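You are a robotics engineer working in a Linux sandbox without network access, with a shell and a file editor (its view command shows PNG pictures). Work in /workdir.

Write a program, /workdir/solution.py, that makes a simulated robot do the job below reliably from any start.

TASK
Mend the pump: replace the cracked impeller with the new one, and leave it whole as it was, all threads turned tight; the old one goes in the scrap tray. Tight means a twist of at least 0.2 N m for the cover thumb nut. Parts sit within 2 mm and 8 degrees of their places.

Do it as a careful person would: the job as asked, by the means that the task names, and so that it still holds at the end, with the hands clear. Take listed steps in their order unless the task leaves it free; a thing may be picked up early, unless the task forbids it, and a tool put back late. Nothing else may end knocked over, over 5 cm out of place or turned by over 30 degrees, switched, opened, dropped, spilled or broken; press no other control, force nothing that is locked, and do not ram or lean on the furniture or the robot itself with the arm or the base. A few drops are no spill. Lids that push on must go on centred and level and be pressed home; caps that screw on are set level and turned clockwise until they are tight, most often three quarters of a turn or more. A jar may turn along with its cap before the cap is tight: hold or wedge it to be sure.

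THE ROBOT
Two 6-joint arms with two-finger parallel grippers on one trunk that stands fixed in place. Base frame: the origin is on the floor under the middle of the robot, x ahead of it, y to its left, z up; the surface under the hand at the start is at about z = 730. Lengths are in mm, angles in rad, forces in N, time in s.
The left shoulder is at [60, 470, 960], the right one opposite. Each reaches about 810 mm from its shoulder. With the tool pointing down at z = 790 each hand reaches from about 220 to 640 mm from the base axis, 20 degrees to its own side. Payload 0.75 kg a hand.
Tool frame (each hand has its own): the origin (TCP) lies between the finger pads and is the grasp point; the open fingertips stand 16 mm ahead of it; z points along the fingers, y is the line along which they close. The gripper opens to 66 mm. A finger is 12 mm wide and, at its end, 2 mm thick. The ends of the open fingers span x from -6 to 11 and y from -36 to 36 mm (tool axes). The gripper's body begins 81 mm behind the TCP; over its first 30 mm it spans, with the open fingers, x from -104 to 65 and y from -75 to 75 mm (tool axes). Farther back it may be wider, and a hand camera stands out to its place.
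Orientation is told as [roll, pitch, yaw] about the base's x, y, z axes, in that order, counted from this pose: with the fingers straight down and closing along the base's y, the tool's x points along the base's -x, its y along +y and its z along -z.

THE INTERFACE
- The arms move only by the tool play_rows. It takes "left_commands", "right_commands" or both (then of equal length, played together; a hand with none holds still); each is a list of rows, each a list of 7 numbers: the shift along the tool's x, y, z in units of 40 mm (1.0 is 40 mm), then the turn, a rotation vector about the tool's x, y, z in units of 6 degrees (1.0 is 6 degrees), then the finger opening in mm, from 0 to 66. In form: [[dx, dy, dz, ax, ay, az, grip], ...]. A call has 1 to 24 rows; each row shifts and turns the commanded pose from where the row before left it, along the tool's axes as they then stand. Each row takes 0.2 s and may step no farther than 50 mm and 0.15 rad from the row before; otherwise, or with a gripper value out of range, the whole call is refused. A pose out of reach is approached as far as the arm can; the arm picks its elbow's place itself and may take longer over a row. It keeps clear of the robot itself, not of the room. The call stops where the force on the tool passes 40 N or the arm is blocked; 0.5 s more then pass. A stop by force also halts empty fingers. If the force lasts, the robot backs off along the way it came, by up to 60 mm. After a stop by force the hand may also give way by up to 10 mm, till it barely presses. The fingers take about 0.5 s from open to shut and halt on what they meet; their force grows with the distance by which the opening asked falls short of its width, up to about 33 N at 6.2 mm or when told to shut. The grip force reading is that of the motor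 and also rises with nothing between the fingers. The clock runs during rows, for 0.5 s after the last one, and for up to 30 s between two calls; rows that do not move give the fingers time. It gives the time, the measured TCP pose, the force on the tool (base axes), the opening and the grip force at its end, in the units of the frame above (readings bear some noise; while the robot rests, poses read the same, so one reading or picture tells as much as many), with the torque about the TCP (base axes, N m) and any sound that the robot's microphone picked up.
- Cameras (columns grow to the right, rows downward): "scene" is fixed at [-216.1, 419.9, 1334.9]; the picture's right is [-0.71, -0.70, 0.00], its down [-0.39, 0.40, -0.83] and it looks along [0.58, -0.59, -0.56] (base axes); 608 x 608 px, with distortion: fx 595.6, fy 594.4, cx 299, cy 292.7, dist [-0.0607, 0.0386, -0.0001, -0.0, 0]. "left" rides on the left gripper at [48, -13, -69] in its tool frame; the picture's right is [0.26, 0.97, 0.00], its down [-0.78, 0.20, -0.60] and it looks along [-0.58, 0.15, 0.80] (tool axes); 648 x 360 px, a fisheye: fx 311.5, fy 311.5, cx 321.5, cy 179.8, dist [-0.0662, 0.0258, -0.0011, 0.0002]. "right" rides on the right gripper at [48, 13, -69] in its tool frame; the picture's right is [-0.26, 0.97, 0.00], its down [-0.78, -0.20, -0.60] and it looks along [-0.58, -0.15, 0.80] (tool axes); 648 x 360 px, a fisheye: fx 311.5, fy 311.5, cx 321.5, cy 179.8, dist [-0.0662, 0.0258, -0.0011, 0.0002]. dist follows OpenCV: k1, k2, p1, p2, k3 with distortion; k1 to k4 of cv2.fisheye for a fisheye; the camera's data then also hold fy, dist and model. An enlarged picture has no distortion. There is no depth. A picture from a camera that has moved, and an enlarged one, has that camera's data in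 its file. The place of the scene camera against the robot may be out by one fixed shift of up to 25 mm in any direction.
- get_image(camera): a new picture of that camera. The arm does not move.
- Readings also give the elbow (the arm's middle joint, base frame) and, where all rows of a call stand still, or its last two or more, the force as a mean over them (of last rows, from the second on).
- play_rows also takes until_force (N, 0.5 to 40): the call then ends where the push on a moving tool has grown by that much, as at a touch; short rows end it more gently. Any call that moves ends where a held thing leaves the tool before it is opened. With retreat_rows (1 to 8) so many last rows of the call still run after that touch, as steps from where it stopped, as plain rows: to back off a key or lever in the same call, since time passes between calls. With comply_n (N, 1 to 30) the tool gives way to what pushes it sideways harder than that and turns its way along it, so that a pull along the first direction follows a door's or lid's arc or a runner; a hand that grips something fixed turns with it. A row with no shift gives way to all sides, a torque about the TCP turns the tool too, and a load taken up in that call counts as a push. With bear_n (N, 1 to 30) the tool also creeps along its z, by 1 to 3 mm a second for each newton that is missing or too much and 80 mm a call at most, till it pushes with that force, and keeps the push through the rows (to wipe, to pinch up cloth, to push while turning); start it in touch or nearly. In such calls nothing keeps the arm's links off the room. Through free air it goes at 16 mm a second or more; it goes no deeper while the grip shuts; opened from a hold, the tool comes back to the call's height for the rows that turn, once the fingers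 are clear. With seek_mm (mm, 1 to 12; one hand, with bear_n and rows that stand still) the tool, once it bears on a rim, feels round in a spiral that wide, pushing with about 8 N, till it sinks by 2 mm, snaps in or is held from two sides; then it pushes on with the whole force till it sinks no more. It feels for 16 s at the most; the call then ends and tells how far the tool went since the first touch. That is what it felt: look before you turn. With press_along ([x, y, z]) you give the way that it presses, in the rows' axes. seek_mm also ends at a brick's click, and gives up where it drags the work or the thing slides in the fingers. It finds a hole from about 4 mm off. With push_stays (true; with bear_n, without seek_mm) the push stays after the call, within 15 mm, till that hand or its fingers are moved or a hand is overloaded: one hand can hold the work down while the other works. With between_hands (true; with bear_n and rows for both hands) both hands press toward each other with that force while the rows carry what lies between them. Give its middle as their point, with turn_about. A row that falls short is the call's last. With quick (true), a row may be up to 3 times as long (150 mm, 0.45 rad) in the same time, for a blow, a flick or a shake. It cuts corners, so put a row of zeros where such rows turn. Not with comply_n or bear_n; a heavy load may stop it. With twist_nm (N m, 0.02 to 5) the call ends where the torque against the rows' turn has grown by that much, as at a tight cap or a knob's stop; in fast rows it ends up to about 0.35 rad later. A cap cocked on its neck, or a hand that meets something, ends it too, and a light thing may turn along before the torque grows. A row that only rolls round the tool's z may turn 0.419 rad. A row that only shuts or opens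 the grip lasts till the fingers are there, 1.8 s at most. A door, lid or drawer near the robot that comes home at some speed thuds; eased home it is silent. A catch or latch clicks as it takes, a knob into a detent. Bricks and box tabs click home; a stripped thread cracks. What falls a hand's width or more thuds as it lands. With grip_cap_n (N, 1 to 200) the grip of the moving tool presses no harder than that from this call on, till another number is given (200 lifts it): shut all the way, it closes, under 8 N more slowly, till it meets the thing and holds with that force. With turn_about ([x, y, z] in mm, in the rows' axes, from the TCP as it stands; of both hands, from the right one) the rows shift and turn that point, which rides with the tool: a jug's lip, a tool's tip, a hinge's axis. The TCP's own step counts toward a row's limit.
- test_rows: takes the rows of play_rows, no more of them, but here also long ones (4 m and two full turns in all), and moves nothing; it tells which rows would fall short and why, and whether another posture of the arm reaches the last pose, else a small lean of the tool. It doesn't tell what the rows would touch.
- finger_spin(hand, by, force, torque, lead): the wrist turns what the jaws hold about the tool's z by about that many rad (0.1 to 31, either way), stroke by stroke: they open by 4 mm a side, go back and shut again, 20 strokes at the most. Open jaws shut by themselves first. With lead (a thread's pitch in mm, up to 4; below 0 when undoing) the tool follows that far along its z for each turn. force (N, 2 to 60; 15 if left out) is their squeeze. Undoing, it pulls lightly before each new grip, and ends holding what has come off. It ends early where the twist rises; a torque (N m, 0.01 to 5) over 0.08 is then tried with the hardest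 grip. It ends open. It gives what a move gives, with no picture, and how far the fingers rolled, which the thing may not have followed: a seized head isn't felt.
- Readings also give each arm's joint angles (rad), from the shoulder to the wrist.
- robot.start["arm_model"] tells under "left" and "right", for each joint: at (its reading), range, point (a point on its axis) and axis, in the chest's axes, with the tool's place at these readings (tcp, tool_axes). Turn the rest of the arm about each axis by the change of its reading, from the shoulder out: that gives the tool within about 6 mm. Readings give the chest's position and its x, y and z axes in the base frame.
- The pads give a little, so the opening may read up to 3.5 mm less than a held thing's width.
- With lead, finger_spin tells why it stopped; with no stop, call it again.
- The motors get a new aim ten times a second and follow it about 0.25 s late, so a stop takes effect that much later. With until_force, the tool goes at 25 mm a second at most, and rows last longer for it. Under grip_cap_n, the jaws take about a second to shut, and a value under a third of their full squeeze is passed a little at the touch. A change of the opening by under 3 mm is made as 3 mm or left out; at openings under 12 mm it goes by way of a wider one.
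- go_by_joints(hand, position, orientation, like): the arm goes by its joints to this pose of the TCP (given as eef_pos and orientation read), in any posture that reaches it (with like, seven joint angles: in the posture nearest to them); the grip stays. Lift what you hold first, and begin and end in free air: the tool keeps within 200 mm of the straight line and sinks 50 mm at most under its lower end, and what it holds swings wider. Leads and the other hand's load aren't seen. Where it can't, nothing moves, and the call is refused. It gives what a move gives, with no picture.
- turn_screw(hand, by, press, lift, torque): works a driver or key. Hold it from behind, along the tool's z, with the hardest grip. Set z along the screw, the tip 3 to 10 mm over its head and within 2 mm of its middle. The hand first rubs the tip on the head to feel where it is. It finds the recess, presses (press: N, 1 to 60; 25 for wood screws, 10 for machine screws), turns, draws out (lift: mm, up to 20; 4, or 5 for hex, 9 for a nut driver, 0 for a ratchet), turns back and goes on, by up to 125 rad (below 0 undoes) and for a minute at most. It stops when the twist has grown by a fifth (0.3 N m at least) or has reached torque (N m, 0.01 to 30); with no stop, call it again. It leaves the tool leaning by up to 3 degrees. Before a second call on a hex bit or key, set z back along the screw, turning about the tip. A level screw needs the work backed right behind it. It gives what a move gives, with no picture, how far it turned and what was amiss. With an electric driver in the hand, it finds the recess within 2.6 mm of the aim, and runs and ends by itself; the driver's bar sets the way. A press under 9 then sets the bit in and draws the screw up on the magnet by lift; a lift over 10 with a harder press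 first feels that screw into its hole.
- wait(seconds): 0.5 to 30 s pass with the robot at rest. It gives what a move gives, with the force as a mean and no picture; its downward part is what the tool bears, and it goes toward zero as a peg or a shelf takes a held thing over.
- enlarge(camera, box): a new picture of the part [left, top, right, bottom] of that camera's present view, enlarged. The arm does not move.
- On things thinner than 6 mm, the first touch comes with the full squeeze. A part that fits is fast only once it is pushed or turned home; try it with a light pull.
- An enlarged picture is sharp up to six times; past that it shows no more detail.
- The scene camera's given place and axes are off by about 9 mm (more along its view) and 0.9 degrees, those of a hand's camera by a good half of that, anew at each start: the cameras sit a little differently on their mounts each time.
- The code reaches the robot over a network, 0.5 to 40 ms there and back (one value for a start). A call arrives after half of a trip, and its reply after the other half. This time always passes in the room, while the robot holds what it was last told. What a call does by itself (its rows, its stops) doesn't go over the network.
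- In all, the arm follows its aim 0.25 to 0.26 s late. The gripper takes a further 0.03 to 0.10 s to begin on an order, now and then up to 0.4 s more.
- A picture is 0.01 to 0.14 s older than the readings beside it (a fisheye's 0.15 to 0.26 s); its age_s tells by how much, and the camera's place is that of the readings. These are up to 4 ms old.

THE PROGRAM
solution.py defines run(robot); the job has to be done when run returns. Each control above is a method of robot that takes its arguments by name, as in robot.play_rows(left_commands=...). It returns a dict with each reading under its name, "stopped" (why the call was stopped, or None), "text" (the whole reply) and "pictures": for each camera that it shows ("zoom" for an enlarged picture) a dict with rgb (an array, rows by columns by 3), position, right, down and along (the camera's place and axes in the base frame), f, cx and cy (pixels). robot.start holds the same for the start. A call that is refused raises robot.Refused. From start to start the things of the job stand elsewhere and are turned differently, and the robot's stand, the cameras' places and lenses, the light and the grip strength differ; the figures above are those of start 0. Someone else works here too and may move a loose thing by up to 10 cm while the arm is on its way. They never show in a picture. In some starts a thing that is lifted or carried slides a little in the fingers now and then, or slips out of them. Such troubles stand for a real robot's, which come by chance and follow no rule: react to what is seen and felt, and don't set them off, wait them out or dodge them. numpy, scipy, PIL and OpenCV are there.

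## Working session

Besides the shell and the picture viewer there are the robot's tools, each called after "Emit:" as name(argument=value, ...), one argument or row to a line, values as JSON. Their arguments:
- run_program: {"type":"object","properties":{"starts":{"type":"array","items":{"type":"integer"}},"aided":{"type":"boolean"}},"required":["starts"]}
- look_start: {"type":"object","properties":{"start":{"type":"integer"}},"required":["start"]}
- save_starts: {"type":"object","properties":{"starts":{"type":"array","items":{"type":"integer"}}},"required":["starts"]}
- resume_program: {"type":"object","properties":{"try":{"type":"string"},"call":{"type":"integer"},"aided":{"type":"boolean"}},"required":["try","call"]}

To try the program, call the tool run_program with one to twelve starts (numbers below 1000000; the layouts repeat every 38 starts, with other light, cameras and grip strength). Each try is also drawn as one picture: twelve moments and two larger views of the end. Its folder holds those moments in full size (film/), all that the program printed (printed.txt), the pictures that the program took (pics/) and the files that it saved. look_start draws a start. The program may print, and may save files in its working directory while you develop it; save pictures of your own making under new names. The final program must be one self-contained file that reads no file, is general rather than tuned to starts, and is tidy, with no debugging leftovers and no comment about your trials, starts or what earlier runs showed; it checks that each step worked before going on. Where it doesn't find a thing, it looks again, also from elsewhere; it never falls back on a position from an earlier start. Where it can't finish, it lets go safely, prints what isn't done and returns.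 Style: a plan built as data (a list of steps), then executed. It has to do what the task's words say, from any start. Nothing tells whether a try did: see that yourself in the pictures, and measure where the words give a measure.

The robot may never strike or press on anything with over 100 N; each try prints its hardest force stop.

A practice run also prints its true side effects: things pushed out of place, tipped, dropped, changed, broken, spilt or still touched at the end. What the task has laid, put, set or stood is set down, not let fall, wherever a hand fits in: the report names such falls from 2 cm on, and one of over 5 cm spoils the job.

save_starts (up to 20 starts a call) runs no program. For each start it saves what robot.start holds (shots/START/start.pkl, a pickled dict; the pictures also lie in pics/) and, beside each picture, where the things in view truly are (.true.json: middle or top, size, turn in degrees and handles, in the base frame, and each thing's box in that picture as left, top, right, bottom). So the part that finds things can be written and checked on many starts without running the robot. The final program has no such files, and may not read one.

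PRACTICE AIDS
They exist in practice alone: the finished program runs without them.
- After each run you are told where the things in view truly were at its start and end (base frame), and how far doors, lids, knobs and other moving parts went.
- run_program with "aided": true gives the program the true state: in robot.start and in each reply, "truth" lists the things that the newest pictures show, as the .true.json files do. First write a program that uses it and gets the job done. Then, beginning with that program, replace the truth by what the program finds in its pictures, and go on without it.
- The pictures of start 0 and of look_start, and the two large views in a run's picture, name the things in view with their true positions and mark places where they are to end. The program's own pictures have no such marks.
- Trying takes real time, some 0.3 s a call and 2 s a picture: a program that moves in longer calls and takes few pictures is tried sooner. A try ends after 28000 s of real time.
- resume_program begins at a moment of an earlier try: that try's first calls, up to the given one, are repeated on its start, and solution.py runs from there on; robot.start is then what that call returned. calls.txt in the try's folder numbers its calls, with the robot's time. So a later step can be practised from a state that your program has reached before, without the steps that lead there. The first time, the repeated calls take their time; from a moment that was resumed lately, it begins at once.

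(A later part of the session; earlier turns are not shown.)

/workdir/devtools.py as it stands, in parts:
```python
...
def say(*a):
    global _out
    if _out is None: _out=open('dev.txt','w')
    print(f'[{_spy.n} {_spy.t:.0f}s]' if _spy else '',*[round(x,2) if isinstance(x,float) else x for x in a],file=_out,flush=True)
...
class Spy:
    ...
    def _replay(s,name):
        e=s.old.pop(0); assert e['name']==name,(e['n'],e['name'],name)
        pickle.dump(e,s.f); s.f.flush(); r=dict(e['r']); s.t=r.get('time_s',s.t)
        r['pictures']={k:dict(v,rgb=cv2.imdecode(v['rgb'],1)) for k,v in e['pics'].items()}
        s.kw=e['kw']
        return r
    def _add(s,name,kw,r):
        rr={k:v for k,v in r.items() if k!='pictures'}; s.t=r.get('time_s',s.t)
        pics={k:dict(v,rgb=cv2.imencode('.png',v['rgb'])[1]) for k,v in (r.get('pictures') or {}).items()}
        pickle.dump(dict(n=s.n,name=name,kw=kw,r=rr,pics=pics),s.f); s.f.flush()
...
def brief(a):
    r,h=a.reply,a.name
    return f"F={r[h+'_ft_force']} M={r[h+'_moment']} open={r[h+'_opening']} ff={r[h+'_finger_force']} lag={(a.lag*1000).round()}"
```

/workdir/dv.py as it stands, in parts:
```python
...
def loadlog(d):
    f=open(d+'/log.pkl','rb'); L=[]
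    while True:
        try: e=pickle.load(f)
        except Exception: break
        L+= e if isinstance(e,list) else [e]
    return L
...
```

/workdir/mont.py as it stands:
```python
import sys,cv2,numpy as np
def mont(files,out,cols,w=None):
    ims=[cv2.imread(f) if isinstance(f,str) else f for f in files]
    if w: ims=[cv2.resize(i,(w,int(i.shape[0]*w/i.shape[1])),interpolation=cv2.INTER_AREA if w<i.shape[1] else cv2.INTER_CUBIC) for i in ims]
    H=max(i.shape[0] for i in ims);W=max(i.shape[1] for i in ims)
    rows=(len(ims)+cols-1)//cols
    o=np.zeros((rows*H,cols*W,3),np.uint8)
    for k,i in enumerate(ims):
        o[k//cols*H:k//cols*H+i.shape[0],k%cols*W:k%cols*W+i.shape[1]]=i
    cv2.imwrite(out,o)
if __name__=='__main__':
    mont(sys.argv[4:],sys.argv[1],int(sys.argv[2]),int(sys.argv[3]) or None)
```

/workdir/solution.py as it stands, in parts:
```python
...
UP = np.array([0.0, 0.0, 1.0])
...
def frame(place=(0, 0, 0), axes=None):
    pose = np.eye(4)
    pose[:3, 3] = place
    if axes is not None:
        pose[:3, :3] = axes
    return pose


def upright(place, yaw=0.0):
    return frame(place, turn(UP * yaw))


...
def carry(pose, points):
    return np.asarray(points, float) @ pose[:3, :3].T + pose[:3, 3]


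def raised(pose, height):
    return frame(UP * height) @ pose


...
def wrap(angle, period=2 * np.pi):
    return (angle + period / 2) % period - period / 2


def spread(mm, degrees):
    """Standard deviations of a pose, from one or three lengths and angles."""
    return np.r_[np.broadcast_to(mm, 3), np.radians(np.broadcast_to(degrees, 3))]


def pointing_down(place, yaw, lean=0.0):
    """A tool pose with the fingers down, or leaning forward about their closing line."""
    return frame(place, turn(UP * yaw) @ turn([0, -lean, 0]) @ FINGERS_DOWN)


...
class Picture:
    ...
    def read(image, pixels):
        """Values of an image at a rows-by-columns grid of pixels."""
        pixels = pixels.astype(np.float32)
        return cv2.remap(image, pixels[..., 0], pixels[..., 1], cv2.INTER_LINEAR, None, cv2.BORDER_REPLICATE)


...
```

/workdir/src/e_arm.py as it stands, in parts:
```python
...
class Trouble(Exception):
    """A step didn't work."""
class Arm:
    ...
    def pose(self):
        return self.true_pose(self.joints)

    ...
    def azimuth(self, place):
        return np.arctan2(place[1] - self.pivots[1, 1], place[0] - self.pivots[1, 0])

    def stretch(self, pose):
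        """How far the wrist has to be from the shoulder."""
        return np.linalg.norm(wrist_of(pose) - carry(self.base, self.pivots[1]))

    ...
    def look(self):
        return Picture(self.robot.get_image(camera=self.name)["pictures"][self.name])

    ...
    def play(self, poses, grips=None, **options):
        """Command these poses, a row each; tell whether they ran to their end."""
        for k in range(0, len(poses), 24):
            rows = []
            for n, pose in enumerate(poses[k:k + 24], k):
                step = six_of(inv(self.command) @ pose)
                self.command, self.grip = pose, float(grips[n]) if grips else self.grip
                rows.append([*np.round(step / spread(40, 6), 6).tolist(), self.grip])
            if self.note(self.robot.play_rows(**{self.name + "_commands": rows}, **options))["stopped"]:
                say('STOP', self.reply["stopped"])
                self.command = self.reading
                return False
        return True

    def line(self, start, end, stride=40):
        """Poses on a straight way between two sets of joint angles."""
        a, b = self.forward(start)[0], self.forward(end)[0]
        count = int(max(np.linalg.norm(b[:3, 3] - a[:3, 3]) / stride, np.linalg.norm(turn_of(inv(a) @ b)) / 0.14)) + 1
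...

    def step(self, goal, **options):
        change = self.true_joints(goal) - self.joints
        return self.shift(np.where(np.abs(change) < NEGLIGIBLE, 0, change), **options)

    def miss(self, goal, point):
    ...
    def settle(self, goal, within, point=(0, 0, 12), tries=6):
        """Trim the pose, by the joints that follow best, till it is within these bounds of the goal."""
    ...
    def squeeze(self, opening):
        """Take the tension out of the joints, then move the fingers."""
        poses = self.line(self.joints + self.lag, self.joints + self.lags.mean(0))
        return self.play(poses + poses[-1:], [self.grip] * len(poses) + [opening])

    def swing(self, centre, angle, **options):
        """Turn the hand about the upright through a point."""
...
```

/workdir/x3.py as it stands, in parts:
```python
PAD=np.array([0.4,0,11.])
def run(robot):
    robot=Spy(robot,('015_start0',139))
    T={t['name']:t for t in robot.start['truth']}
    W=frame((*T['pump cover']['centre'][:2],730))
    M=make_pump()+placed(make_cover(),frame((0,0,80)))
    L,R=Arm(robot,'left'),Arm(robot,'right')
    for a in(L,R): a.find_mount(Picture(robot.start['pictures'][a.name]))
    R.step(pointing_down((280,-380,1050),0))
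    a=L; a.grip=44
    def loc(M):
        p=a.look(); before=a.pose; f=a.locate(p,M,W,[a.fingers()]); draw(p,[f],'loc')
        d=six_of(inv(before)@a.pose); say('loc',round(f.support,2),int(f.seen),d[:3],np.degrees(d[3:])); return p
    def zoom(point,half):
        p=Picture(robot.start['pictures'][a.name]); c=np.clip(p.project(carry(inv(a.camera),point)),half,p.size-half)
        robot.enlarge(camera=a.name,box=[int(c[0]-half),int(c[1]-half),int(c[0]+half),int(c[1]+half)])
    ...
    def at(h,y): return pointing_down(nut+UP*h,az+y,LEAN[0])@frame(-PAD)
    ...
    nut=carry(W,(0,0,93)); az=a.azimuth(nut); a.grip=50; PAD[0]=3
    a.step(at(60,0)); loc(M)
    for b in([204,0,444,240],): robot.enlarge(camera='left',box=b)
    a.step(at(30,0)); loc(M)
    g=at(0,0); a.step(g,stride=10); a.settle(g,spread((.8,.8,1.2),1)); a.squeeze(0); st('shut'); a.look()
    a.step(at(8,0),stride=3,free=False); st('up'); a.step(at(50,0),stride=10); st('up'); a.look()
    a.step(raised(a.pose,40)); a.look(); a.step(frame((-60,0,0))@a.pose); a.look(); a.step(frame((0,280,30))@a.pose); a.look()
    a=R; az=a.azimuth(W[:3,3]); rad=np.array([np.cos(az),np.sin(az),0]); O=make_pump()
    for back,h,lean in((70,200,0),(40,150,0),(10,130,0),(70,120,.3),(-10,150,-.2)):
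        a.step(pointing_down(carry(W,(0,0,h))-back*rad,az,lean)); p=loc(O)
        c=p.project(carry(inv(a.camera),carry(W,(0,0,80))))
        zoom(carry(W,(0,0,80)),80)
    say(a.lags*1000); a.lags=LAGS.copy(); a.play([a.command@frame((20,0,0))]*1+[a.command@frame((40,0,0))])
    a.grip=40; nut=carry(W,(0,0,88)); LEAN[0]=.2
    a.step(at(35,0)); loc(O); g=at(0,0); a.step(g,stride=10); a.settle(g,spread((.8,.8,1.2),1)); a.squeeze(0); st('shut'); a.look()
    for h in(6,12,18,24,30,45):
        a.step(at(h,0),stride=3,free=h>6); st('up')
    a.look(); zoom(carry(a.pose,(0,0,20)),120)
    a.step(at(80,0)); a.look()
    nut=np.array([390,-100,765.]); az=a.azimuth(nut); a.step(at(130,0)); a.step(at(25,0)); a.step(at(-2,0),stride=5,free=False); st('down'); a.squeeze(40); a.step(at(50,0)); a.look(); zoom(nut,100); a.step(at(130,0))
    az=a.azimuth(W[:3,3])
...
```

```bash
cd /workdir && cat > t7.py <<'E'
from dv import *
L=loadlog('runs/015_start0')
for n in (0,95,96,99,100,101,116,117,118,135,136):
    e=L[n]
    print(n,e['name'])
    for t in e['r'].get('truth',[]): print('   ',t)
E
python3 t7.py | cut -c1-330
```

```text
0 start
    {'name': 'new impeller', 'centre': [271.0, -202.0, 752.0], 'size': [58.0, 51.0, 44.0], 'yaw': 128.0, 'tilt': 0, 'foot_top_z': [730.0, 774.0]}
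    {'name': 'pump cover', 'centre': [350.0, 45.0, 821.0], 'size': [130.0, 76.0, 22.0], 'yaw': -90.0, 'tilt': 0, 'foot_top_z': [810.0, 831.0]}
    {'name': 'cover thumb nut', 'centre': [350.0, 99.0, 822.0], 'size': [26.0, 26.0, 14.0], 'yaw': -90.0, 'tilt': 0, 'foot_top_z': [815.0, 829.0]}
    {'name': 'cover thumb nut', 'centre': [350.0, -9.0, 822.0], 'size': [26.0, 26.0, 14.0], 'yaw': -90.0, 'tilt': 0, 'foot_top_z': [815.0, 829.0]}
    {'name': 'pump scrap', 'top': [340.0, 195.0, 734.0], 'size': [92.0, 112.0], 'yaw': -90.0}
    {'name': 'scrap tray', 'centre': [340.0, 195.0, 741.0], 'size': [100.0, 120.0, 22.0], 'yaw': -90.0, 'tilt': 0, 'foot_top_z': [730.0, 752.0]}
    {'name': 'leaflet', 'centre': [639.0, 18.0, 856.0], 'size': [420.0, 215.0, 251.0], 'yaw': -82.0, 'tilt': 0, 'foot_top_z': [730.0, 981.0]}
    {'name': 'black lead boot', 'centre': [425.0, -381.0, 754.0], 'size': [26.0, 16.0, 32.0], 'yaw': 0.0, 'tilt': 0, 'foot_top_z': [738.0, 770.0]}
    {'name': 'black coil lead', 'centre': [540.0, -381.0, 752.0], 'corners': [[643.0, -381.0, 762.0], [643.0, -381.0, 762.0], [437.0, -381.0, 762.0], [437.0, -381.0, 762.0]], 'top_z': 763.0}
95 play_rows
    {'name': 'new impeller', 'centre': [271.0, -202.0, 752.0], 'size': [58.0, 51.0, 44.0], 'yaw': 128.0, 'tilt': 0, 'foot_top_z': [730.0, 774.0]}
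    {'name': 'pump cover', 'centre': [350.0, 45.0, 821.0], 'size': [130.0, 76.0, 22.0], 'yaw': -90.0, 'tilt': 0, 'foot_top_z': [810.0, 831.0]}
    {'name': 'cover thumb nut', 'centre': [251.0, 138.0, 737.0], 'size': [26.0, 26.0, 14.0], 'yaw': -153.0, 'tilt': 0, 'foot_top_z': [730.0, 744.0]}
    {'name': 'cover thumb nut', 'centre': [350.0, -10.0, 832.0], 'size': [26.0, 26.0, 14.0], 'yaw': -44.0, 'tilt': 1, 'foot_top_z': [825.0, 839.0]}
    {'name': 'pump scrap', 'top': [340.0, 195.0, 734.0], 'size': [92.0, 112.0], 'yaw': -90.0}
    {'name': 'scrap tray', 'centre': [340.0, 195.0, 741.0], 'size': [100.0, 120.0, 22.0], 'yaw': -90.0, 'tilt': 0, 'foot_top_z': [730.0, 752.0]}
    {'name': 'leaflet', 'centre': [639.0, 18.0, 856.0], 'size': [420.0, 215.0, 251.0], 'yaw': -82.0, 'tilt': 0, 'foot_top_z': [730.0, 981.0]}
    {'name': 'black lead boot', 'centre': [425.0, -381.0, 754.0], 'size': [26.0, 16.0, 32.0], 'yaw': 0.0, 'tilt': 0, 'foot_top_z': [738.0, 770.0]}
    {'name': 'red lead boot', 'centre': [425.0, -443.0, 754.0], 'size': [26.0, 16.0, 32.0], 'yaw': 0.0, 'tilt': 0, 'foot_top_z': [738.0, 770.0]}
    {'name': 'red lead boot', 'centre': [425.0, -505.0, 754.0], 'size': [26.0, 16.0, 32.0], 'yaw': 0.0, 'tilt': 0, 'foot_top_z': [738.0, 770.0]}
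    {'name': 'black coil lead', 'centre': [540.0, -381.0, 752.0], 'corners': [[643.0, -381.0, 762.0], [643.0, -381.0, 762.0], [437.0, -381.0, 762.0], [437.0, -381.0, 762.0]], 'top_z': 763.0}
    {'name': 'red spark plug lead', 'centre': [558.0, -443.0, 750.0], 'corners': [[678.0, -443.0, 762.0], [678.0, -443.0, 762.0], [437.0, -443.0, 762.0], [437.0, -443.0, 762.0]], 'top_z': 763.0}
    {'name': 'red spark plug lead', 'centre': [558.0, -505.0, 750.0], 'corners': [[678.0, -505.0, 762.0], [678.0, -505.0, 762.0], [437.0, -505.0, 762.0], [437.0, -505.0, 762.0]], 'top_z': 763.0}
96 play_rows
    {'name': 'new impeller', 'centre': [271.0, -202.0, 752.0], 'size': [58.0, 51.0, 44.0], 'yaw': 128.0, 'tilt': 0, 'foot_top_z': [730.0, 774.0]}
    {'name': 'pump cover', 'centre': [350.0, 45.0, 821.0], 'size': [130.0, 76.0, 22.0], 'yaw': -90.0, 'tilt': 0, 'foot_top_z': [810.0, 831.0]}
    {'name': 'cover thumb nut', 'centre': [251.0, 138.0, 737.0], 'size': [26.0, 26.0, 14.0], 'yaw': -153.0, 'tilt': 0, 'foot_top_z': [730.0, 744.0]}
    {'name': 'cover thumb nut', 'centre': [351.0, -10.0, 877.0], 'size': [26.0, 26.0, 14.0], 'yaw': -44.0, 'tilt': 0, 'foot_top_z': [870.0, 885.0]}
    {'name': 'pump scrap', 'top': [340.0, 195.0, 734.0], 'size': [92.0, 112.0], 'yaw': -90.0}
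    {'name': 'scrap tray', 'centre': [340.0, 195.0, 741.0], 'size': [100.0, 120.0, 22.0], 'yaw': -90.0, 'tilt': 0, 'foot_top_z': [730.0, 752.0]}
    {'name': 'leaflet', 'centre': [639.0, 18.0, 856.0], 'size': [420.0, 215.0, 251.0], 'yaw': -82.0, 'tilt': 0, 'foot_top_z': [730.0, 981.0]}
    {'name': 'black lead boot', 'centre': [425.0, -381.0, 754.0], 'size': [26.0, 16.0, 32.0], 'yaw': 0.0, 'tilt': 0, 'foot_top_z': [738.0, 770.0]}
    {'name': 'red lead boot', 'centre': [425.0, -443.0, 754.0], 'size': [26.0, 16.0, 32.0], 'yaw': 0.0, 'tilt': 0, 'foot_top_z': [738.0, 770.0]}
    {'name': 'red lead boot', 'centre': [425.0, -505.0, 754.0], 'size': [26.0, 16.0, 32.0], 'yaw': 0.0, 'tilt': 0, 'foot_top_z': [738.0, 770.0]}
    {'name': 'black coil lead', 'centre': [540.0, -381.0, 752.0], 'corners': [[643.0, -381.0, 762.0], [643.0, -381.0, 762.0], [437.0, -381.0, 762.0], [437.0, -381.0, 762.0]], 'top_z': 763.0}
    {'name': 'red spark plug lead', 'centre': [558.0, -443.0, 750.0], 'corners': [[678.0, -443.0, 762.0], [678.0, -443.0, 762.0], [437.0, -443.0, 762.0], [437.0, -443.0, 762.0]], 'top_z': 763.0}
    {'name': 'red spark plug lead', 'centre': [558.0, -505.0, 750.0], 'corners': [[678.0, -505.0, 762.0], [678.0, -505.0, 762.0], [437.0, -505.0, 762.0], [437.0, -505.0, 762.0]], 'top_z': 763.0}
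99 play_rows
    {'name': 'new impeller', 'centre': [271.0, -202.0, 752.0], 'size': [58.0, 51.0, 44.0], 'yaw': 128.0, 'tilt': 0, 'foot_top_z': [730.0, 774.0]}
    {'name': 'pump cover', 'centre': [350.0, 45.0, 821.0], 'size': [130.0, 76.0, 22.0], 'yaw': -90.0, 'tilt': 0, 'foot_top_z': [810.0, 831.0]}
    {'name': 'cover thumb nut', 'centre': [251.0, 138.0, 737.0], 'size': [26.0, 26.0, 14.0], 'yaw': -153.0, 'tilt': 0, 'foot_top_z': [730.0, 744.0]}
    {'name': 'cover thumb nut', 'centre': [254.0, 65.0, 737.0], 'size': [26.0, 26.0, 14.0], 'yaw': -146.0, 'tilt': 0, 'foot_top_z': [730.0, 744.0]}
    {'name': 'pump scrap', 'top': [340.0, 195.0, 734.0], 'size': [92.0, 112.0], 'yaw': -90.0}
    {'name': 'scrap tray', 'centre': [340.0, 195.0, 741.0], 'size': [100.0, 120.0, 22.0], 'yaw': -90.0, 'tilt': 0, 'foot_top_z': [730.0, 752.0]}
    {'name': 'black lead boot', 'centre': [425.0, -381.0, 754.0], 'size': [26.0, 16.0, 32.0], 'yaw': 0.0, 'tilt': 0, 'foot_top_z': [738.0, 770.0]}
    {'name': 'red lead boot', 'centre': [425.0, -443.0, 754.0], 'size': [26.0, 16.0, 32.0], 'yaw': 0.0, 'tilt': 0, 'foot_top_z': [738.0, 770.0]}
    {'name': 'red lead boot', 'centre': [425.0, -505.0, 754.0], 'size': [26.0, 16.0, 32.0], 'yaw': 0.0, 'tilt': 0, 'foot_top_z': [738.0, 770.0]}
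    {'name': 'leaflet', 'centre': [639.0, 18.0, 856.0], 'size': [420.0, 215.0, 251.0], 'yaw': -82.0, 'tilt': 0, 'foot_top_z': [730.0, 981.0]}
    {'name': 'black coil lead', 'centre': [540.0, -381.0, 752.0], 'corners': [[643.0, -381.0, 762.0], [643.0, -381.0, 762.0], [437.0, -381.0, 762.0], [437.0, -381.0, 762.0]], 'top_z': 763.0}
    {'name': 'red spark plug lead', 'centre': [558.0, -443.0, 750.0], 'corners': [[678.0, -443.0, 762.0], [678.0, -443.0, 762.0], [437.0, -443.0, 762.0], [437.0, -443.0, 762.0]], 'top_z': 763.0}
    {'name': 'red spark plug lead', 'centre': [558.0, -505.0, 750.0], 'corners': [[678.0, -505.0, 762.0], [678.0, -505.0, 762.0], [437.0, -505.0, 762.0], [437.0, -505.0, 762.0]], 'top_z': 763.0}
100 play_rows
    {'name': 'new impeller', 'centre': [271.0, -202.0, 752.0], 'size': [58.0, 51.0, 44.0], 'yaw': 128.0, 'tilt': 0, 'foot_top_z': [730.0, 774.0]}
    {'name': 'pump cover', 'centre': [350.0, 45.0, 821.0], 'size': [130.0, 76.0, 22.0], 'yaw': -90.0, 'tilt': 0, 'foot_top_z': [810.0, 831.0]}
    {'name': 'cover thumb nut', 'centre': [251.0, 138.0, 737.0], 'size': [26.0, 26.0, 14.0], 'yaw': -153.0, 'tilt': 0, 'foot_top_z': [730.0, 744.0]}
    {'name': 'cover thumb nut', 'centre': [254.0, 65.0, 737.0], 'size': [26.0, 26.0, 14.0], 'yaw': -146.0, 'tilt': 0, 'foot_top_z': [730.0, 744.0]}
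    {'name': 'pump scrap', 'top': [340.0, 195.0, 734.0], 'size': [92.0, 112.0], 'yaw': -90.0}
    {'name': 'scrap tray', 'centre': [340.0, 195.0, 741.0], 'size': [100.0, 120.0, 22.0], 'yaw': -90.0, 'tilt': 0, 'foot_top_z': [730.0, 752.0]}
    {'name': 'black lead boot', 'centre': [425.0, -381.0, 754.0], 'size': [26.0, 16.0, 32.0], 'yaw': 0.0, 'tilt': 0, 'foot_top_z': [738.0, 770.0]}
    {'name': 'red lead boot', 'centre': [425.0, -443.0, 754.0], 'size': [26.0, 16.0, 32.0], 'yaw': 0.0, 'tilt': 0, 'foot_top_z': [738.0, 770.0]}
    {'name': 'red lead boot', 'centre': [425.0, -505.0, 754.0], 'size': [26.0, 16.0, 32.0], 'yaw': 0.0, 'tilt': 0, 'foot_top_z': [738.0, 770.0]}
    {'name': 'leaflet', 'centre': [639.0, 18.0, 856.0], 'size': [420.0, 215.0, 251.0], 'yaw': -82.0, 'tilt': 0, 'foot_top_z': [730.0, 981.0]}
    {'name': 'black coil lead', 'centre': [540.0, -381.0, 752.0], 'corners': [[643.0, -381.0, 762.0], [643.0, -381.0, 762.0], [437.0, -381.0, 762.0], [437.0, -381.0, 762.0]], 'top_z': 763.0}
    {'name': 'red spark plug lead', 'centre': [558.0, -443.0, 750.0], 'corners': [[678.0, -443.0, 762.0], [678.0, -443.0, 762.0], [437.0, -443.0, 762.0], [437.0, -443.0, 762.0]], 'top_z': 763.0}
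    {'name': 'red spark plug lead', 'centre': [558.0, -505.0, 750.0], 'corners': [[678.0, -505.0, 762.0], [678.0, -505.0, 762.0], [437.0, -505.0, 762.0], [437.0, -505.0, 762.0]], 'top_z': 763.0}
101 get_image
    {'name': 'new impeller', 'centre': [271.0, -202.0, 752.0], 'size': [58.0, 51.0, 44.0], 'yaw': 128.0, 'tilt': 0, 'foot_top_z': [730.0, 774.0]}
    {'name': 'pump cover', 'centre': [350.0, 45.0, 821.0], 'size': [130.0, 76.0, 22.0], 'yaw': -90.0, 'tilt': 0, 'foot_top_z': [810.0, 831.0]}
    {'name': 'cover thumb nut', 'centre': [251.0, 138.0, 737.0], 'size': [26.0, 26.0, 14.0], 'yaw': -153.0, 'tilt': 0, 'foot_top_z': [730.0, 744.0]}
    {'name': 'cover thumb nut', 'centre': [254.0, 65.0, 737.0], 'size': [26.0, 26.0, 14.0], 'yaw': -146.0, 'tilt': 0, 'foot_top_z': [730.0, 744.0]}
    {'name': 'pump scrap', 'top': [340.0, 195.0, 734.0], 'size': [92.0, 112.0], 'yaw': -90.0}
    {'name': 'scrap tray', 'centre': [340.0, 195.0, 741.0], 'size': [100.0, 120.0, 22.0], 'yaw': -90.0, 'tilt': 0, 'foot_top_z': [730.0, 752.0]}
    {'name': 'black lead boot', 'centre': [425.0, -381.0, 754.0], 'size': [26.0, 16.0, 32.0], 'yaw': 0.0, 'tilt': 0, 'foot_top_z': [738.0, 770.0]}
    {'name': 'red lead boot', 'centre': [425.0, -443.0, 754.0], 'size': [26.0, 16.0, 32.0], 'yaw': 0.0, 'tilt': 0, 'foot_top_z': [738.0, 770.0]}
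    {'name': 'red lead boot', 'centre': [425.0, -505.0, 754.0], 'size': [26.0, 16.0, 32.0], 'yaw': 0.0, 'tilt': 0, 'foot_top_z': [738.0, 770.0]}
    {'name': 'leaflet', 'centre': [639.0, 18.0, 856.0], 'size': [420.0, 215.0, 251.0], 'yaw': -82.0, 'tilt': 0, 'foot_top_z': [730.0, 981.0]}
    {'name': 'black coil lead', 'centre': [540.0, -381.0, 752.0], 'corners': [[643.0, -381.0, 762.0], [643.0, -381.0, 762.0], [437.0, -381.0, 762.0], [437.0, -381.0, 762.0]], 'top_z': 763.0}
    {'name': 'red spark plug lead', 'centre': [558.0, -443.0, 750.0], 'corners': [[678.0, -443.0, 762.0], [678.0, -443.0, 762.0], [437.0, -443.0, 762.0], [437.0, -443.0, 762.0]], 'top_z': 763.0}
    {'name': 'red spark plug lead', 'centre': [558.0, -505.0, 750.0], 'corners': [[678.0, -505.0, 762.0], [678.0, -505.0, 762.0], [437.0, -505.0, 762.0], [437.0, -505.0, 762.0]], 'top_z': 763.0}
116 play_rows
    {'name': 'new impeller', 'centre': [271.0, -202.0, 752.0], 'size': [58.0, 51.0, 44.0], 'yaw': 128.0, 'tilt': 0, 'foot_top_z': [730.0, 774.0]}
    {'name': 'pump cover', 'centre': [349.0, 46.0, 821.0], 'size': [130.0, 76.0, 22.0], 'yaw': -90.0, 'tilt': 0, 'foot_top_z': [810.0, 832.0]}
    {'name': 'cover thumb nut', 'centre': [251.0, 138.0, 737.0], 'size': [26.0, 26.0, 14.0], 'yaw': -153.0, 'tilt': 0, 'foot_top_z': [730.0, 744.0]}
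    {'name': 'cover thumb nut', 'centre': [254.0, 65.0, 737.0], 'size': [26.0, 26.0, 14.0], 'yaw': -146.0, 'tilt': 0, 'foot_top_z': [730.0, 744.0]}
    {'name': 'pump scrap', 'top': [340.0, 195.0, 734.0], 'size': [92.0, 112.0], 'yaw': -90.0}
    {'name': 'scrap tray', 'centre': [340.0, 195.0, 741.0], 'size': [100.0, 120.0, 22.0], 'yaw': -90.0, 'tilt': 0, 'foot_top_z': [730.0, 752.0]}
    {'name': 'leaflet', 'centre': [639.0, 18.0, 856.0], 'size': [420.0, 215.0, 251.0], 'yaw': -82.0, 'tilt': 0, 'foot_top_z': [730.0, 981.0]}
    {'name': 'black lead boot', 'centre': [425.0, -381.0, 754.0], 'size': [26.0, 16.0, 32.0], 'yaw': 0.0, 'tilt': 0, 'foot_top_z': [738.0, 770.0]}
    {'name': 'red lead boot', 'centre': [425.0, -443.0, 754.0], 'size': [26.0, 16.0, 32.0], 'yaw': 0.0, 'tilt': 0, 'foot_top_z': [738.0, 770.0]}
    {'name': 'red lead boot', 'centre': [425.0, -505.0, 754.0], 'size': [26.0, 16.0, 32.0], 'yaw': 0.0, 'tilt': 0, 'foot_top_z': [738.0, 770.0]}
    {'name': 'black coil lead', 'centre': [540.0, -381.0, 752.0], 'corners': [[643.0, -381.0, 762.0], [643.0, -381.0, 762.0], [437.0, -381.0, 762.0], [437.0, -381.0, 762.0]], 'top_z': 763.0}
    {'name': 'red spark plug lead', 'centre': [558.0, -443.0, 750.0], 'corners': [[678.0, -443.0, 762.0], [678.0, -443.0, 762.0], [437.0, -443.0, 762.0], [437.0, -443.0, 762.0]], 'top_z': 763.0}
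    {'name': 'red spark plug lead', 'centre': [558.0, -505.0, 750.0], 'corners': [[678.0, -505.0, 762.0], [678.0, -505.0, 762.0], [437.0, -505.0, 762.0], [437.0, -505.0, 762.0]], 'top_z': 763.0}
117 play_rows
    {'name': 'new impeller', 'centre': [271.0, -202.0, 752.0], 'size': [58.0, 51.0, 44.0], 'yaw': 128.0, 'tilt': 0, 'foot_top_z': [730.0, 774.0]}
    {'name': 'pump cover', 'centre': [348.0, 46.0, 862.0], 'size': [130.0, 76.0, 22.0], 'yaw': -90.0, 'tilt': 0, 'foot_top_z': [851.0, 873.0]}
    {'name': 'cover thumb nut', 'centre': [251.0, 138.0, 737.0], 'size': [26.0, 26.0, 14.0], 'yaw': -153.0, 'tilt': 0, 'foot_top_z': [730.0, 744.0]}
    {'name': 'cover thumb nut', 'centre': [254.0, 65.0, 737.0], 'size': [26.0, 26.0, 14.0], 'yaw': -146.0, 'tilt': 0, 'foot_top_z': [730.0, 744.0]}
    {'name': 'pump scrap', 'top': [340.0, 195.0, 734.0], 'size': [92.0, 112.0], 'yaw': -90.0}
    {'name': 'scrap tray', 'centre': [340.0, 195.0, 741.0], 'size': [100.0, 120.0, 22.0], 'yaw': -90.0, 'tilt': 0, 'foot_top_z': [730.0, 752.0]}
    {'name': 'leaflet', 'centre': [639.0, 18.0, 856.0], 'size': [420.0, 215.0, 251.0], 'yaw': -82.0, 'tilt': 0, 'foot_top_z': [730.0, 981.0]}
    {'name': 'black lead boot', 'centre': [425.0, -381.0, 754.0], 'size': [26.0, 16.0, 32.0], 'yaw': 0.0, 'tilt': 0, 'foot_top_z': [738.0, 770.0]}
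    {'name': 'red lead boot', 'centre': [425.0, -443.0, 754.0], 'size': [26.0, 16.0, 32.0], 'yaw': 0.0, 'tilt': 0, 'foot_top_z': [738.0, 770.0]}
    {'name': 'red lead boot', 'centre': [425.0, -505.0, 754.0], 'size': [26.0, 16.0, 32.0], 'yaw': 0.0, 'tilt': 0, 'foot_top_z': [738.0, 770.0]}
    {'name': 'black coil lead', 'centre': [540.0, -381.0, 752.0], 'corners': [[643.0, -381.0, 762.0], [643.0, -381.0, 762.0], [437.0, -381.0, 762.0], [437.0, -381.0, 762.0]], 'top_z': 763.0}
    {'name': 'red spark plug lead', 'centre': [558.0, -443.0, 750.0], 'corners': [[678.0, -443.0, 762.0], [678.0, -443.0, 762.0], [437.0, -443.0, 762.0], [437.0, -443.0, 762.0]], 'top_z': 763.0}
    {'name': 'red spark plug lead', 'centre': [558.0, -505.0, 750.0], 'corners': [[678.0, -505.0, 762.0], [678.0, -505.0, 762.0], [437.0, -505.0, 762.0], [437.0, -505.0, 762.0]], 'top_z': 763.0}
118 get_image
    {'name': 'new impeller', 'centre': [271.0, -202.0, 752.0], 'size': [58.0, 51.0, 44.0], 'yaw': 128.0, 'tilt': 0, 'foot_top_z': [730.0, 774.0]}
    {'name': 'pump cover', 'centre': [348.0, 46.0, 862.0], 'size': [130.0, 76.0, 22.0], 'yaw': -90.0, 'tilt': 0, 'foot_top_z': [851.0, 873.0]}
    {'name': 'cover thumb nut', 'centre': [251.0, 138.0, 737.0], 'size': [26.0, 26.0, 14.0], 'yaw': -153.0, 'tilt': 0, 'foot_top_z': [730.0, 744.0]}
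    {'name': 'cover thumb nut', 'centre': [254.0, 65.0, 737.0], 'size': [26.0, 26.0, 14.0], 'yaw': -146.0, 'tilt': 0, 'foot_top_z': [730.0, 744.0]}
    {'name': 'pump scrap', 'top': [340.0, 195.0, 734.0], 'size': [92.0, 112.0], 'yaw': -90.0}
    {'name': 'scrap tray', 'centre': [340.0, 195.0, 741.0], 'size': [100.0, 120.0, 22.0], 'yaw': -90.0, 'tilt': 0, 'foot_top_z': [730.0, 752.0]}
    {'name': 'leaflet', 'centre': [639.0, 18.0, 856.0], 'size': [420.0, 215.0, 251.0], 'yaw': -82.0, 'tilt': 0, 'foot_top_z': [730.0, 981.0]}
    {'name': 'black lead boot', 'centre': [425.0, -381.0, 754.0], 'size': [26.0, 16.0, 32.0], 'yaw': 0.0, 'tilt': 0, 'foot_top_z': [738.0, 770.0]}
    {'name': 'red lead boot', 'centre': [425.0, -443.0, 754.0], 'size': [26.0, 16.0, 32.0], 'yaw': 0.0, 'tilt': 0, 'foot_top_z': [738.0, 770.0]}
    {'name': 'red lead boot', 'centre': [425.0, -505.0, 754.0], 'size': [26.0, 16.0, 32.0], 'yaw': 0.0, 'tilt': 0, 'foot_top_z': [738.0, 770.0]}
    {'name': 'black coil lead', 'centre': [540.0, -381.0, 752.0], 'corners': [[643.0, -381.0, 762.0], [643.0, -381.0, 762.0], [437.0, -381.0, 762.0], [437.0, -381.0, 762.0]], 'top_z': 763.0}
    {'name': 'red spark plug lead', 'centre': [558.0, -443.0, 750.0], 'corners': [[678.0, -443.0, 762.0], [678.0, -443.0, 762.0], [437.0, -443.0, 762.0], [437.0, -443.0, 762.0]], 'top_z': 763.0}
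    {'name': 'red spark plug lead', 'centre': [558.0, -505.0, 750.0], 'corners': [[678.0, -505.0, 762.0], [678.0, -505.0, 762.0], [437.0, -505.0, 762.0], [437.0, -505.0, 762.0]], 'top_z': 763.0}
135 get_image
    {'name': 'new impeller', 'centre': [271.0, -202.0, 752.0], 'size': [58.0, 51.0, 44.0], 'yaw': 128.0, 'tilt': 0, 'foot_top_z': [730.0, 774.0]}
    {'name': 'pump cover', 'centre': [288.0, 324.0, 935.0], 'size': [130.0, 76.0, 22.0], 'yaw': -90.0, 'tilt': 1, 'foot_top_z': [923.0, 948.0]}
    {'name': 'cover thumb nut', 'centre': [251.0, 138.0, 737.0], 'size': [26.0, 26.0, 14.0], 'yaw': -153.0, 'tilt': 0, 'foot_top_z': [730.0, 744.0]}
    {'name': 'cover thumb nut', 'centre': [254.0, 65.0, 737.0], 'size': [26.0, 26.0, 14.0], 'yaw': -146.0, 'tilt': 0, 'foot_top_z': [730.0, 744.0]}
    {'name': 'cracked impeller', 'centre': [350.0, 45.0, 804.0], 'size': [58.0, 51.0, 44.0], 'yaw': -90.0, 'tilt': 0, 'foot_top_z': [782.0, 826.0]}
    {'name': 'pump scrap', 'top': [340.0, 195.0, 734.0], 'size': [92.0, 112.0], 'yaw': -90.0}
    {'name': 'scrap tray', 'centre': [340.0, 195.0, 741.0], 'size': [100.0, 120.0, 22.0], 'yaw': -90.0, 'tilt': 0, 'foot_top_z': [730.0, 752.0]}
    {'name': 'leaflet', 'centre': [639.0, 18.0, 856.0], 'size': [420.0, 215.0, 251.0], 'yaw': -82.0, 'tilt': 0, 'foot_top_z': [730.0, 981.0]}
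    {'name': 'black lead boot', 'centre': [425.0, -381.0, 754.0], 'size': [26.0, 16.0, 32.0], 'yaw': 0.0, 'tilt': 0, 'foot_top_z': [738.0, 770.0]}
    {'name': 'black coil lead', 'centre': [540.0, -381.0, 752.0], 'corners': [[643.0, -381.0, 762.0], [643.0, -381.0, 762.0], [437.0, -381.0, 762.0], [437.0, -381.0, 762.0]], 'top_z': 763.0}
    {'name': 'red lead boot', 'centre': [425.0, -443.0, 754.0], 'size': [26.0, 16.0, 32.0], 'yaw': 0.0, 'tilt': 0, 'foot_top_z': [738.0, 770.0]}
136 enlarge
    {'name': 'new impeller', 'centre': [271.0, -202.0, 752.0], 'size': [58.0, 51.0, 44.0], 'yaw': 128.0, 'tilt': 0, 'foot_top_z': [730.0, 774.0]}
    {'name': 'pump cover', 'centre': [288.0, 324.0, 935.0], 'size': [130.0, 76.0, 22.0], 'yaw': -90.0, 'tilt': 1, 'foot_top_z': [923.0, 948.0]}
    {'name': 'cover thumb nut', 'centre': [251.0, 138.0, 737.0], 'size': [26.0, 26.0, 14.0], 'yaw': -153.0, 'tilt': 0, 'foot_top_z': [730.0, 744.0]}
    {'name': 'cover thumb nut', 'centre': [254.0, 65.0, 737.0], 'size': [26.0, 26.0, 14.0], 'yaw': -146.0, 'tilt': 0, 'foot_top_z': [730.0, 744.0]}
    {'name': 'cracked impeller', 'centre': [350.0, 45.0, 804.0], 'size': [58.0, 51.0, 44.0], 'yaw': -90.0, 'tilt': 0, 'foot_top_z': [782.0, 826.0]}
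    {'name': 'pump scrap', 'top': [340.0, 195.0, 734.0], 'size': [92.0, 112.0], 'yaw': -90.0}
    {'name': 'scrap tray', 'centre': [340.0, 195.0, 741.0], 'size': [100.0, 120.0, 22.0], 'yaw': -90.0, 'tilt': 0, 'foot_top_z': [730.0, 752.0]}
    {'name': 'leaflet', 'centre': [639.0, 18.0, 856.0], 'size': [420.0, 215.0, 251.0], 'yaw': -82.0, 'tilt': 0, 'foot_top_z': [730.0, 981.0]}
    {'name': 'black lead boot', 'centre': [425.0, -381.0, 754.0], 'size': [26.0, 16.0, 32.0], 'yaw': 0.0, 'tilt': 0, 'foot_top_z': [738.0, 770.0]}
    {'name': 'black coil lead', 'centre': [540.0, -381.0, 752.0], 'corners': [[643.0, -381.0, 762.0], [643.0, -381.0, 762.0], [437.0, -381.0, 762.0], [437.0, -381.0, 762.0]], 'top_z': 763.0}
    {'name': 'red lead boot', 'centre': [425.0, -443.0, 754.0], 'size': [26.0, 16.0, 32.0], 'yaw': 0.0, 'tilt': 0, 'foot_top_z': [738.0, 770.0]}
```

```bash
cd /workdir && python3 - <<'E'
s=open('src/e_arm.py').read()
s=s.replace('''                say('STOP', self.reply["stopped"])
                self.command = self.reading
                return False
''','''                say('STOP', self.reply["stopped"])
                self.command = self.reading
                return False
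            if "out of reach" in self.reply["text"]:
                say('OUT OF REACH', self.reply["text"][-400:])
                self.command = self.reading
                raise Trouble("a pose is out of reach")
''')
s=s.replace('''    def step(self, goal, **options):
''','''    def step(self, goal, **options):
        if self.stretch(goal) > 592:
            raise Trouble("a pose is out of reach")
''')
open('src/e_arm.py','w').write(s)
x=open('x3.py').read()
head=x[:x.index("    say(a.lags*1000)")].replace("('015_start0',139)","('015_start0',136)").replace(",(70,120,.3),(-10,150,-.2))",",(70,120,.3))")
tail='''
    def tr(name,near=None):
        c=[t for t in _spy.truth if t['name']==name]
        if near is not None: c.sort(key=lambda t:np.linalg.norm(np.array(t['centre'])-near))
        return c[0] if c else None
    def st(tag,name):
        t=tr(name,a.pose[:3,3]); say(tag,t and (t['centre'],t['yaw'],t['tilt']),'tcp',carry(a.pose,PAD),'roll',a.joints[5],brief(a))
    a.grip=40; nut=carry(W,(0,0,88)); LEAN[0]=.2; PAD[0]=2; PAD[2]=11; N='cracked impeller'
    a.step(at(35,0)); loc(O); g=at(0,0); a.step(g,stride=10); a.settle(g,spread((.8,.8,1.2),1)); a.squeeze(0); st('shut',N); a.look()
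    for h in(6,12,18,24,30,45):
        a.step(at(h,0),stride=3,free=h>30); st('up',N)
    a.look(); zoom(carry(a.pose,(0,0,20)),120)
    a.step(at(80,0)); a.look()
    nut=np.array([390,-100,766.]); az=a.azimuth(nut); a.step(at(130,0)); a.step(at(25,0)); a.step(at(-2,0),stride=5,free=False); st('down',N); a.squeeze(40); a.step(at(50,0)); a.look(); zoom(nut,100); a.step(at(130,0))
    az=a.azimuth(W[:3,3])
    for back,h,lean,y in((40,150,0,0),(20,120,0.1,0),(40,120,.2,0),(30,125,0,1.57)):
        rad=np.array([np.cos(az),np.sin(az),0])
        a.step(pointing_down(carry(W,(0,0,h))-back*rad,az+y,lean)); p=loc(O)
        zoom(carry(W,(0,0,70)),70)
    nut=np.array([271,-202,766.]); az=a.azimuth(nut); a.grip=60
    for back,h,lean,y in((0,130,0,-.5),(20,50,0,-.5),(-20,50,0,-.5)):
        rad=np.array([np.cos(az+y),np.sin(az+y),0])
        a.step(pointing_down(nut+UP*h-back*rad,az+y,lean)); a.look(); zoom(nut-UP*10,90)
    N='new impeller'; a.grip=40; y=np.radians(128+90-180)+az*0-az+np.radians(0)
    y=wrap(a.azimuth(W[:3,3])+np.radians(128+90)-az,np.pi/3)
    a.step(at(30,y)); g=at(0,y); a.step(g,stride=10); a.settle(g,spread((.8,.8,1.2),1)); a.squeeze(0); st('shut',N)
    a.step(at(40,y),stride=10); st('up',N); a.look(); zoom(carry(a.pose,(0,0,20)),120); a.step(at(150,y))
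    nut=carry(W,(0,0,88)); az=a.azimuth(nut)
    def trim(N,xy,yaw,period):
        t=tr(N,a.pose[:3,3]); c=np.array(t['centre'])
        d=0 if yaw is None else wrap(np.radians(yaw-t['yaw']),period)
        return frame((xy[0],xy[1],c[2]))@upright((0,0,0),d)@frame(-c)@a.pose
    a.step(at(65,0)); a.look(); st('over',N); a.step(at(40,0)); a.look(); st('over',N)
    g=trim(N,W[:2,3],-90,np.pi/3); a.settle(g,spread((.6,.6,2),.7)); st('trim',N); a.look(); zoom(carry(a.pose,(0,0,30)),120)
    z0=tr(N)['centre'][2]; g=a.pose
    for z in(832,826,820,814,808,802):
        a.step(raised(g,z-z0),stride=3,free=False); st(f'down {z}',N)
    a.look()
    for k in range(2):
        if tr(N)['centre'][2]>806:
            for dy in(.15,-.15,.3,-.3):
                a.step(frame(W[:3,3])@upright((0,0,0),dy)@frame(-W[:3,3])@raised(g,tr(N)['centre'][2]-3-z0),free=False); st(f'wiggle {dy}',N)
    a.squeeze(40); st('open',N); a.step(raised(a.pose,50),stride=10); a.look(); zoom(carry(W,(0,0,80)),80); st('left',N); a.step(raised(a.pose,50))
    a.step(pointing_down((280,-380,1050),0))
    a=L; N='pump cover'; nut=carry(W,(0,0,93)); az=a.azimuth(nut); LEAN[0]=0; PAD[0]=3
    a.step(at(90,0)); a.look(); a.step(at(35,0)); a.look(); st('over',N)
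    g=trim(N,W[:2,3],-90,np.pi); a.settle(g,spread((.6,.6,2),.5)); st('trim',N); a.look()
    z0=tr(N)['centre'][2]; g=a.pose
    for z in(840,834,828,822,819):
        a.step(raised(g,z-z0),stride=3,free=False); st(f'down {z}',N)
    a.squeeze(46); st('open',N); a.step(raised(a.pose,50),stride=10); loc(M); a.step(raised(a.pose,30))
    N='cover thumb nut'; PAD[0]=.4
    for side,spot in((-1,(254,65,737)),(1,(251,138,737))):
        nut=np.array(tr(N,np.array(spot))['centre']); az=a.azimuth(nut); y=-az; a.grip=40
        a.step(at(140,y)); a.step(at(50,y)); a.look(); zoom(nut,60); a.step(at(25,y)); a.look(); g=at(0,y); a.step(g,stride=10); a.settle(g,spread((.8,.8,1.2),1)); a.squeeze(0); st('shut',N)
        a.step(at(40,y),stride=10); st('up',N); a.look(); zoom(carry(a.pose,(0,0,10)),80); a.step(at(150,y))
        nut=carry(W,(0,54*side,92)); az=a.azimuth(nut)
        a.step(at(50,2.7)); a.step(at(22,2.7)); loc(M); st('over',N)
        g=trim(N,nut,None,0); a.settle(g,spread((.6,.6,2),.7)); st('trim',N); a.look(); zoom(carry(a.pose,(0,0,20)),80)
        z0=tr(N,nut)['centre'][2]; g=a.pose
        for z in(836,831,826):
            a.step(raised(g,z-z0),stride=3,free=False); st(f'down {z}',N)
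        for stroke in range(9):
            for k in range(4 if stroke>4 else 1):
                ok=a.swing(nut,-5.5/(4 if stroke>4 else 1),twist_nm=.35); st(f'rolled {stroke} {ok}',N)
                if not ok: break
            if not ok:
                robot.wait(seconds=.5)
                for k in range(5): a.swing(nut,-.04); st('more',N)
                a.squeeze(36); st('open',N); break
            a.squeeze(36); a.swing(nut,5.5)
            a.settle(at(tr(N,nut)['centre'][2]-822,2.7),spread((1.5,1.5,2),1.5)); a.squeeze(0)
        a.step(raised(a.pose,50),stride=10); loc(M); a.step(raised(a.pose,30))
'''
open('x4.py','w').write(head+tail)
d=open('devtools.py').read()
d=d.replace("r=dict(e['r']); s.t=r.get('time_s',s.t)","r=dict(e['r']); s.t=r.get('time_s',s.t); s.truth=r.get('truth')")
d=d.replace("if k!='pictures'}; s.t=r.get('time_s',s.t)","if k!='pictures'}; s.t=r.get('time_s',s.t); s.truth=r.get('truth')")
open('devtools.py','w').write(d)
E
cat src/[a-e]_*.py devtools.py x4.py > solution.py && python3 -c "import ast;ast.parse(open('solution.py').read())"; python3 -m pyflakes solution.py 2>&1 | head
```

```text
python3.13: No module named pyflakes
```

Emit:
resume_program(
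  try="015_start0",
  call=136,
  aided=true,
)

```text
start 0: the program crashed; ended at 272 s after 33 calls; force stops 0; side effects: pump cover is still touched; picture: runs/019_start0/film.png
truly, at the start (base frame, mm): new impeller middle [271.0, -202.0, 752.0], turned 128.0 degrees; pump cover middle [350.0, 45.0, 821.0], turned -90.0 degrees; cover thumb nut middle [350.0, 99.0, 822.0], turned -90.0 degrees; cover thumb nut middle [350.0, -9.0, 822.0], turned -90.0 degrees; pump scrap top [340.0, 195.0, 734.0], turned -90.0 degrees; scrap tray middle [340.0, 195.0, 741.0], turned -90.0 degrees; leaflet middle [639.0, 18.0, 856.0], turned -82.0 degrees; black lead boot middle [425.0, -381.0, 754.0], turned 0.0 degrees; black coil lead middle [540.0, -381.0, 752.0]
truly, at the end (base frame, mm): new impeller middle [271.0, -202.0, 752.0], turned 128.0 degrees; pump cover middle [287.0, 325.0, 937.0], turned -90.0 degrees; cover thumb nut middle [251.0, 138.0, 737.0], turned -153.0 degrees; cover thumb nut middle [254.0, 65.0, 737.0], turned -146.0 degrees; cracked impeller middle [390.0, -99.0, 752.0], turned -102.0 degrees; pump scrap top [340.0, 195.0, 734.0], turned -90.0 degrees; scrap tray middle [340.0, 195.0, 741.0], turned -90.0 degrees; leaflet middle [639.0, 18.0, 856.0], turned -82.0 degrees; black lead boot middle [425.0, -381.0, 754.0], turned 0.0 degrees
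Traceback (most recent call last):
  File "solution.py", line 726, in run
    a.step(pointing_down(carry(W,(0,0,h))-back*rad,az+y,lean)); p=loc(O)
    ~~~~~~^^^^^^^^^^^^^^^^^^^^^^^^^^^^^^^^^^^^^^^^^^^^^^^^^^^^
  File "solution.py", line 567, in step
    return self.shift(np.where(np.abs(change) < NEGLIGIBLE, 0, change), **options)
           ~~~~~~~~~~^^^^^^^^^^^^^^^^^^^^^^^^^^^^^^^^^^^^^^^^^^^^^^^^^^^^^^^^^^^^^
  File "solution.py", line 555, in shift
    done = self.play(poses + poses[-1:], **options)
  File "solution.py", line 535, in play
    raise Trouble("a pose is out of reach")
<run_path>.Trouble: a pose is out of reach
```

```bash
cd /workdir && tail -22 runs/019_start0/dev.txt | cut -c1-260; ls runs/019_start0/pics | tail -12; cd runs/019_start0/pics && python3 ../../../mont.py 2>&1 | tail -1; cat /workdir/mont.py
```

```text
[129 228s] loc 0.93 350 [0.38 0.29 1.54] [ 0.04  0.08 -0.08]
[132 229s] loc 0.8 273 [-0.37 -0.33  0.92] [-0.04 -0.05  0.01]
[135 231s] loc 0.91 360 [-1.46  0.55 -0.12] [-0.12  0.   -0.09]
[138 237s] loc 0.88 190 [ 0.72 -0.49  0.44] [ 0.14  0.16 -0.09]
[139 239s]    settled 0 [ 0.16  0.34 -0.81] [ 0.39 -0.18 -0.11]
[140 240s] shut ([350.0, 45.0, 804.0], -90.0, 0) tcp [349.65  44.79 817.25] roll -0.0 F=[3.6, 5.2, -0.1] M=[-0.07, 0.12, -0.01] open=16.0 ff=33.1 lag=[ -1. -16.   4.   3.  -2.   1.]
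[142 242s] up ([350.0, 45.0, 806.0], -90.0, 0) tcp [349.86  44.92 818.87] roll -0.0 F=[7.1, 10.3, -4.4] M=[0.14, -0.07, -0.04] open=16.3 ff=33.0 lag=[  0. -42.   2.   1.  -2.   1.]
[143 243s] up ([350.0, 45.0, 811.0], -90.0, 0) tcp [349.27  44.35 824.29] roll -0.0 F=[1.5, 2.8, -5.2] M=[0.2, -0.13, 0.0] open=16.3 ff=33.1 lag=[ -0. -39.  -6.  -1.   3.   0.]
[144 245s] up ([350.0, 45.0, 814.0], -90.0, 0) tcp [349.48  44.26 826.99] roll -0.0 F=[2.5, 4.6, -9.1] M=[0.37, -0.2, 0.0] open=16.3 ff=32.9 lag=[  0. -43. -10.  -1.  11.   1.]
[145 247s] up ([350.0, 45.0, 821.0], -90.0, 0) tcp [349.5   44.39 834.51] roll -0.0 F=[1.2, 0.7, -7.3] M=[0.32, -0.17, -0.01] open=16.3 ff=32.8 lag=[  0. -41.  -8.  -1.   7.   0.]
[146 249s] up ([350.0, 45.0, 828.0], -90.0, 0) tcp [349.59  44.87 840.99] roll -0.0 F=[0.0, -0.8, -6.2] M=[0.23, -0.11, 0.02] open=16.3 ff=32.7 lag=[  0. -45.   1.  -1.  -1.   2.]
[147 251s] up ([350.0, 45.0, 844.0], -90.0, 0) tcp [349.73  44.83 857.33] roll -0.0 F=[1.3, 1.8, -4.9] M=[0.21, -0.07, -0.03] open=16.3 ff=32.4 lag=[  0. -42.  -0.  -1.  -2.  -0.]
[154 259s] down ([390.0, -99.0, 752.0], -102.0, 0) tcp [390.37 -99.69 765.74] roll -0.01 F=[-0.4, -1.0, 6.8] M=[-0.42, 0.27, -0.05] open=16.3 ff=33.0 lag=[ 0. 10.  6. -7. -6.  4.]
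[161 264s] loc 0.94 248 [ 0.06 -0.19 -0.63] [ 0.13 -0.17  0.08]
[164 266s] loc 0.86 233 [ 0.16 -0.1  -1.19] [-0.1   0.09  0.02]
[167 267s] loc 0.87 266 [-1.41  0.47  0.75] [-0.1  -0.19 -0.1 ]
[169 272s] OUT OF REACH les: [1.044, 0.787, 0.0, 1.044, 0.003, 1.269, 3.058]
right_elbow: [188.0, -249.9, 1129.0]
right hand out of reach, approached as far as the arm can: row 23 (row 23: joint 6 at its end (1 is at the shoulder); short by 1.0 mm and 0.087 rad)
right joints allow a turn about the tool's z of: [0.0, -6.109]
chest position: [-0.1, 0.1, 960.1]
chest axes: [[1.0, 0.0, 0.0], [0.0, 1.0, 0.0], [0.0, 0.0, 1.0]]
193_right.json
193_right.png
194_zoom.json
194_zoom.png
197_right.json
197_right.png
198_zoom.json
198_zoom.png
200_right.json
200_right.png
201_zoom.json
201_zoom.png
IndexError: list index out of range
import sys,cv2,numpy as np
def mont(files,out,cols,w=None):
    ims=[cv2.imread(f) if isinstance(f,str) else f for f in files]
    if w: ims=[cv2.resize(i,(w,int(i.shape[0]*w/i.shape[1])),interpolation=cv2.INTER_AREA if w<i.shape[1] else cv2.INTER_CUBIC) for i in ims]
    H=max(i.shape[0] for i in ims);W=max(i.shape[1] for i in ims)
    rows=(len(ims)+cols-1)//cols
    o=np.zeros((rows*H,cols*W,3),np.uint8)
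    for k,i in enumerate(ims):
        o[k//cols*H:k//cols*H+i.shape[0],k%cols*W:k%cols*W+i.shape[1]]=i
    cv2.imwrite(out,o)
if __name__=='__main__':
    mont(sys.argv[4:],sys.argv[1],int(sys.argv[2]),int(sys.argv[3]) or None)
```

```bash
cd /workdir && ls runs/019_start0/pics/*.png | tail -14 | xargs -n1 basename | tr '\n' ' '; cd runs/019_start0/pics; Z=$(ls *_zoom.png | tail -5); python3 /workdir/mont.py /workdir/v/a.png 3 560 $Z
```

```text
166_zoom.png 168_right.png 172_right.png 180_right.png 181_zoom.png 183_right.png 189_right.png 190_zoom.png 193_right.png 194_zoom.png 197_right.png 198_zoom.png 200_right.png 201_zoom.png 
```

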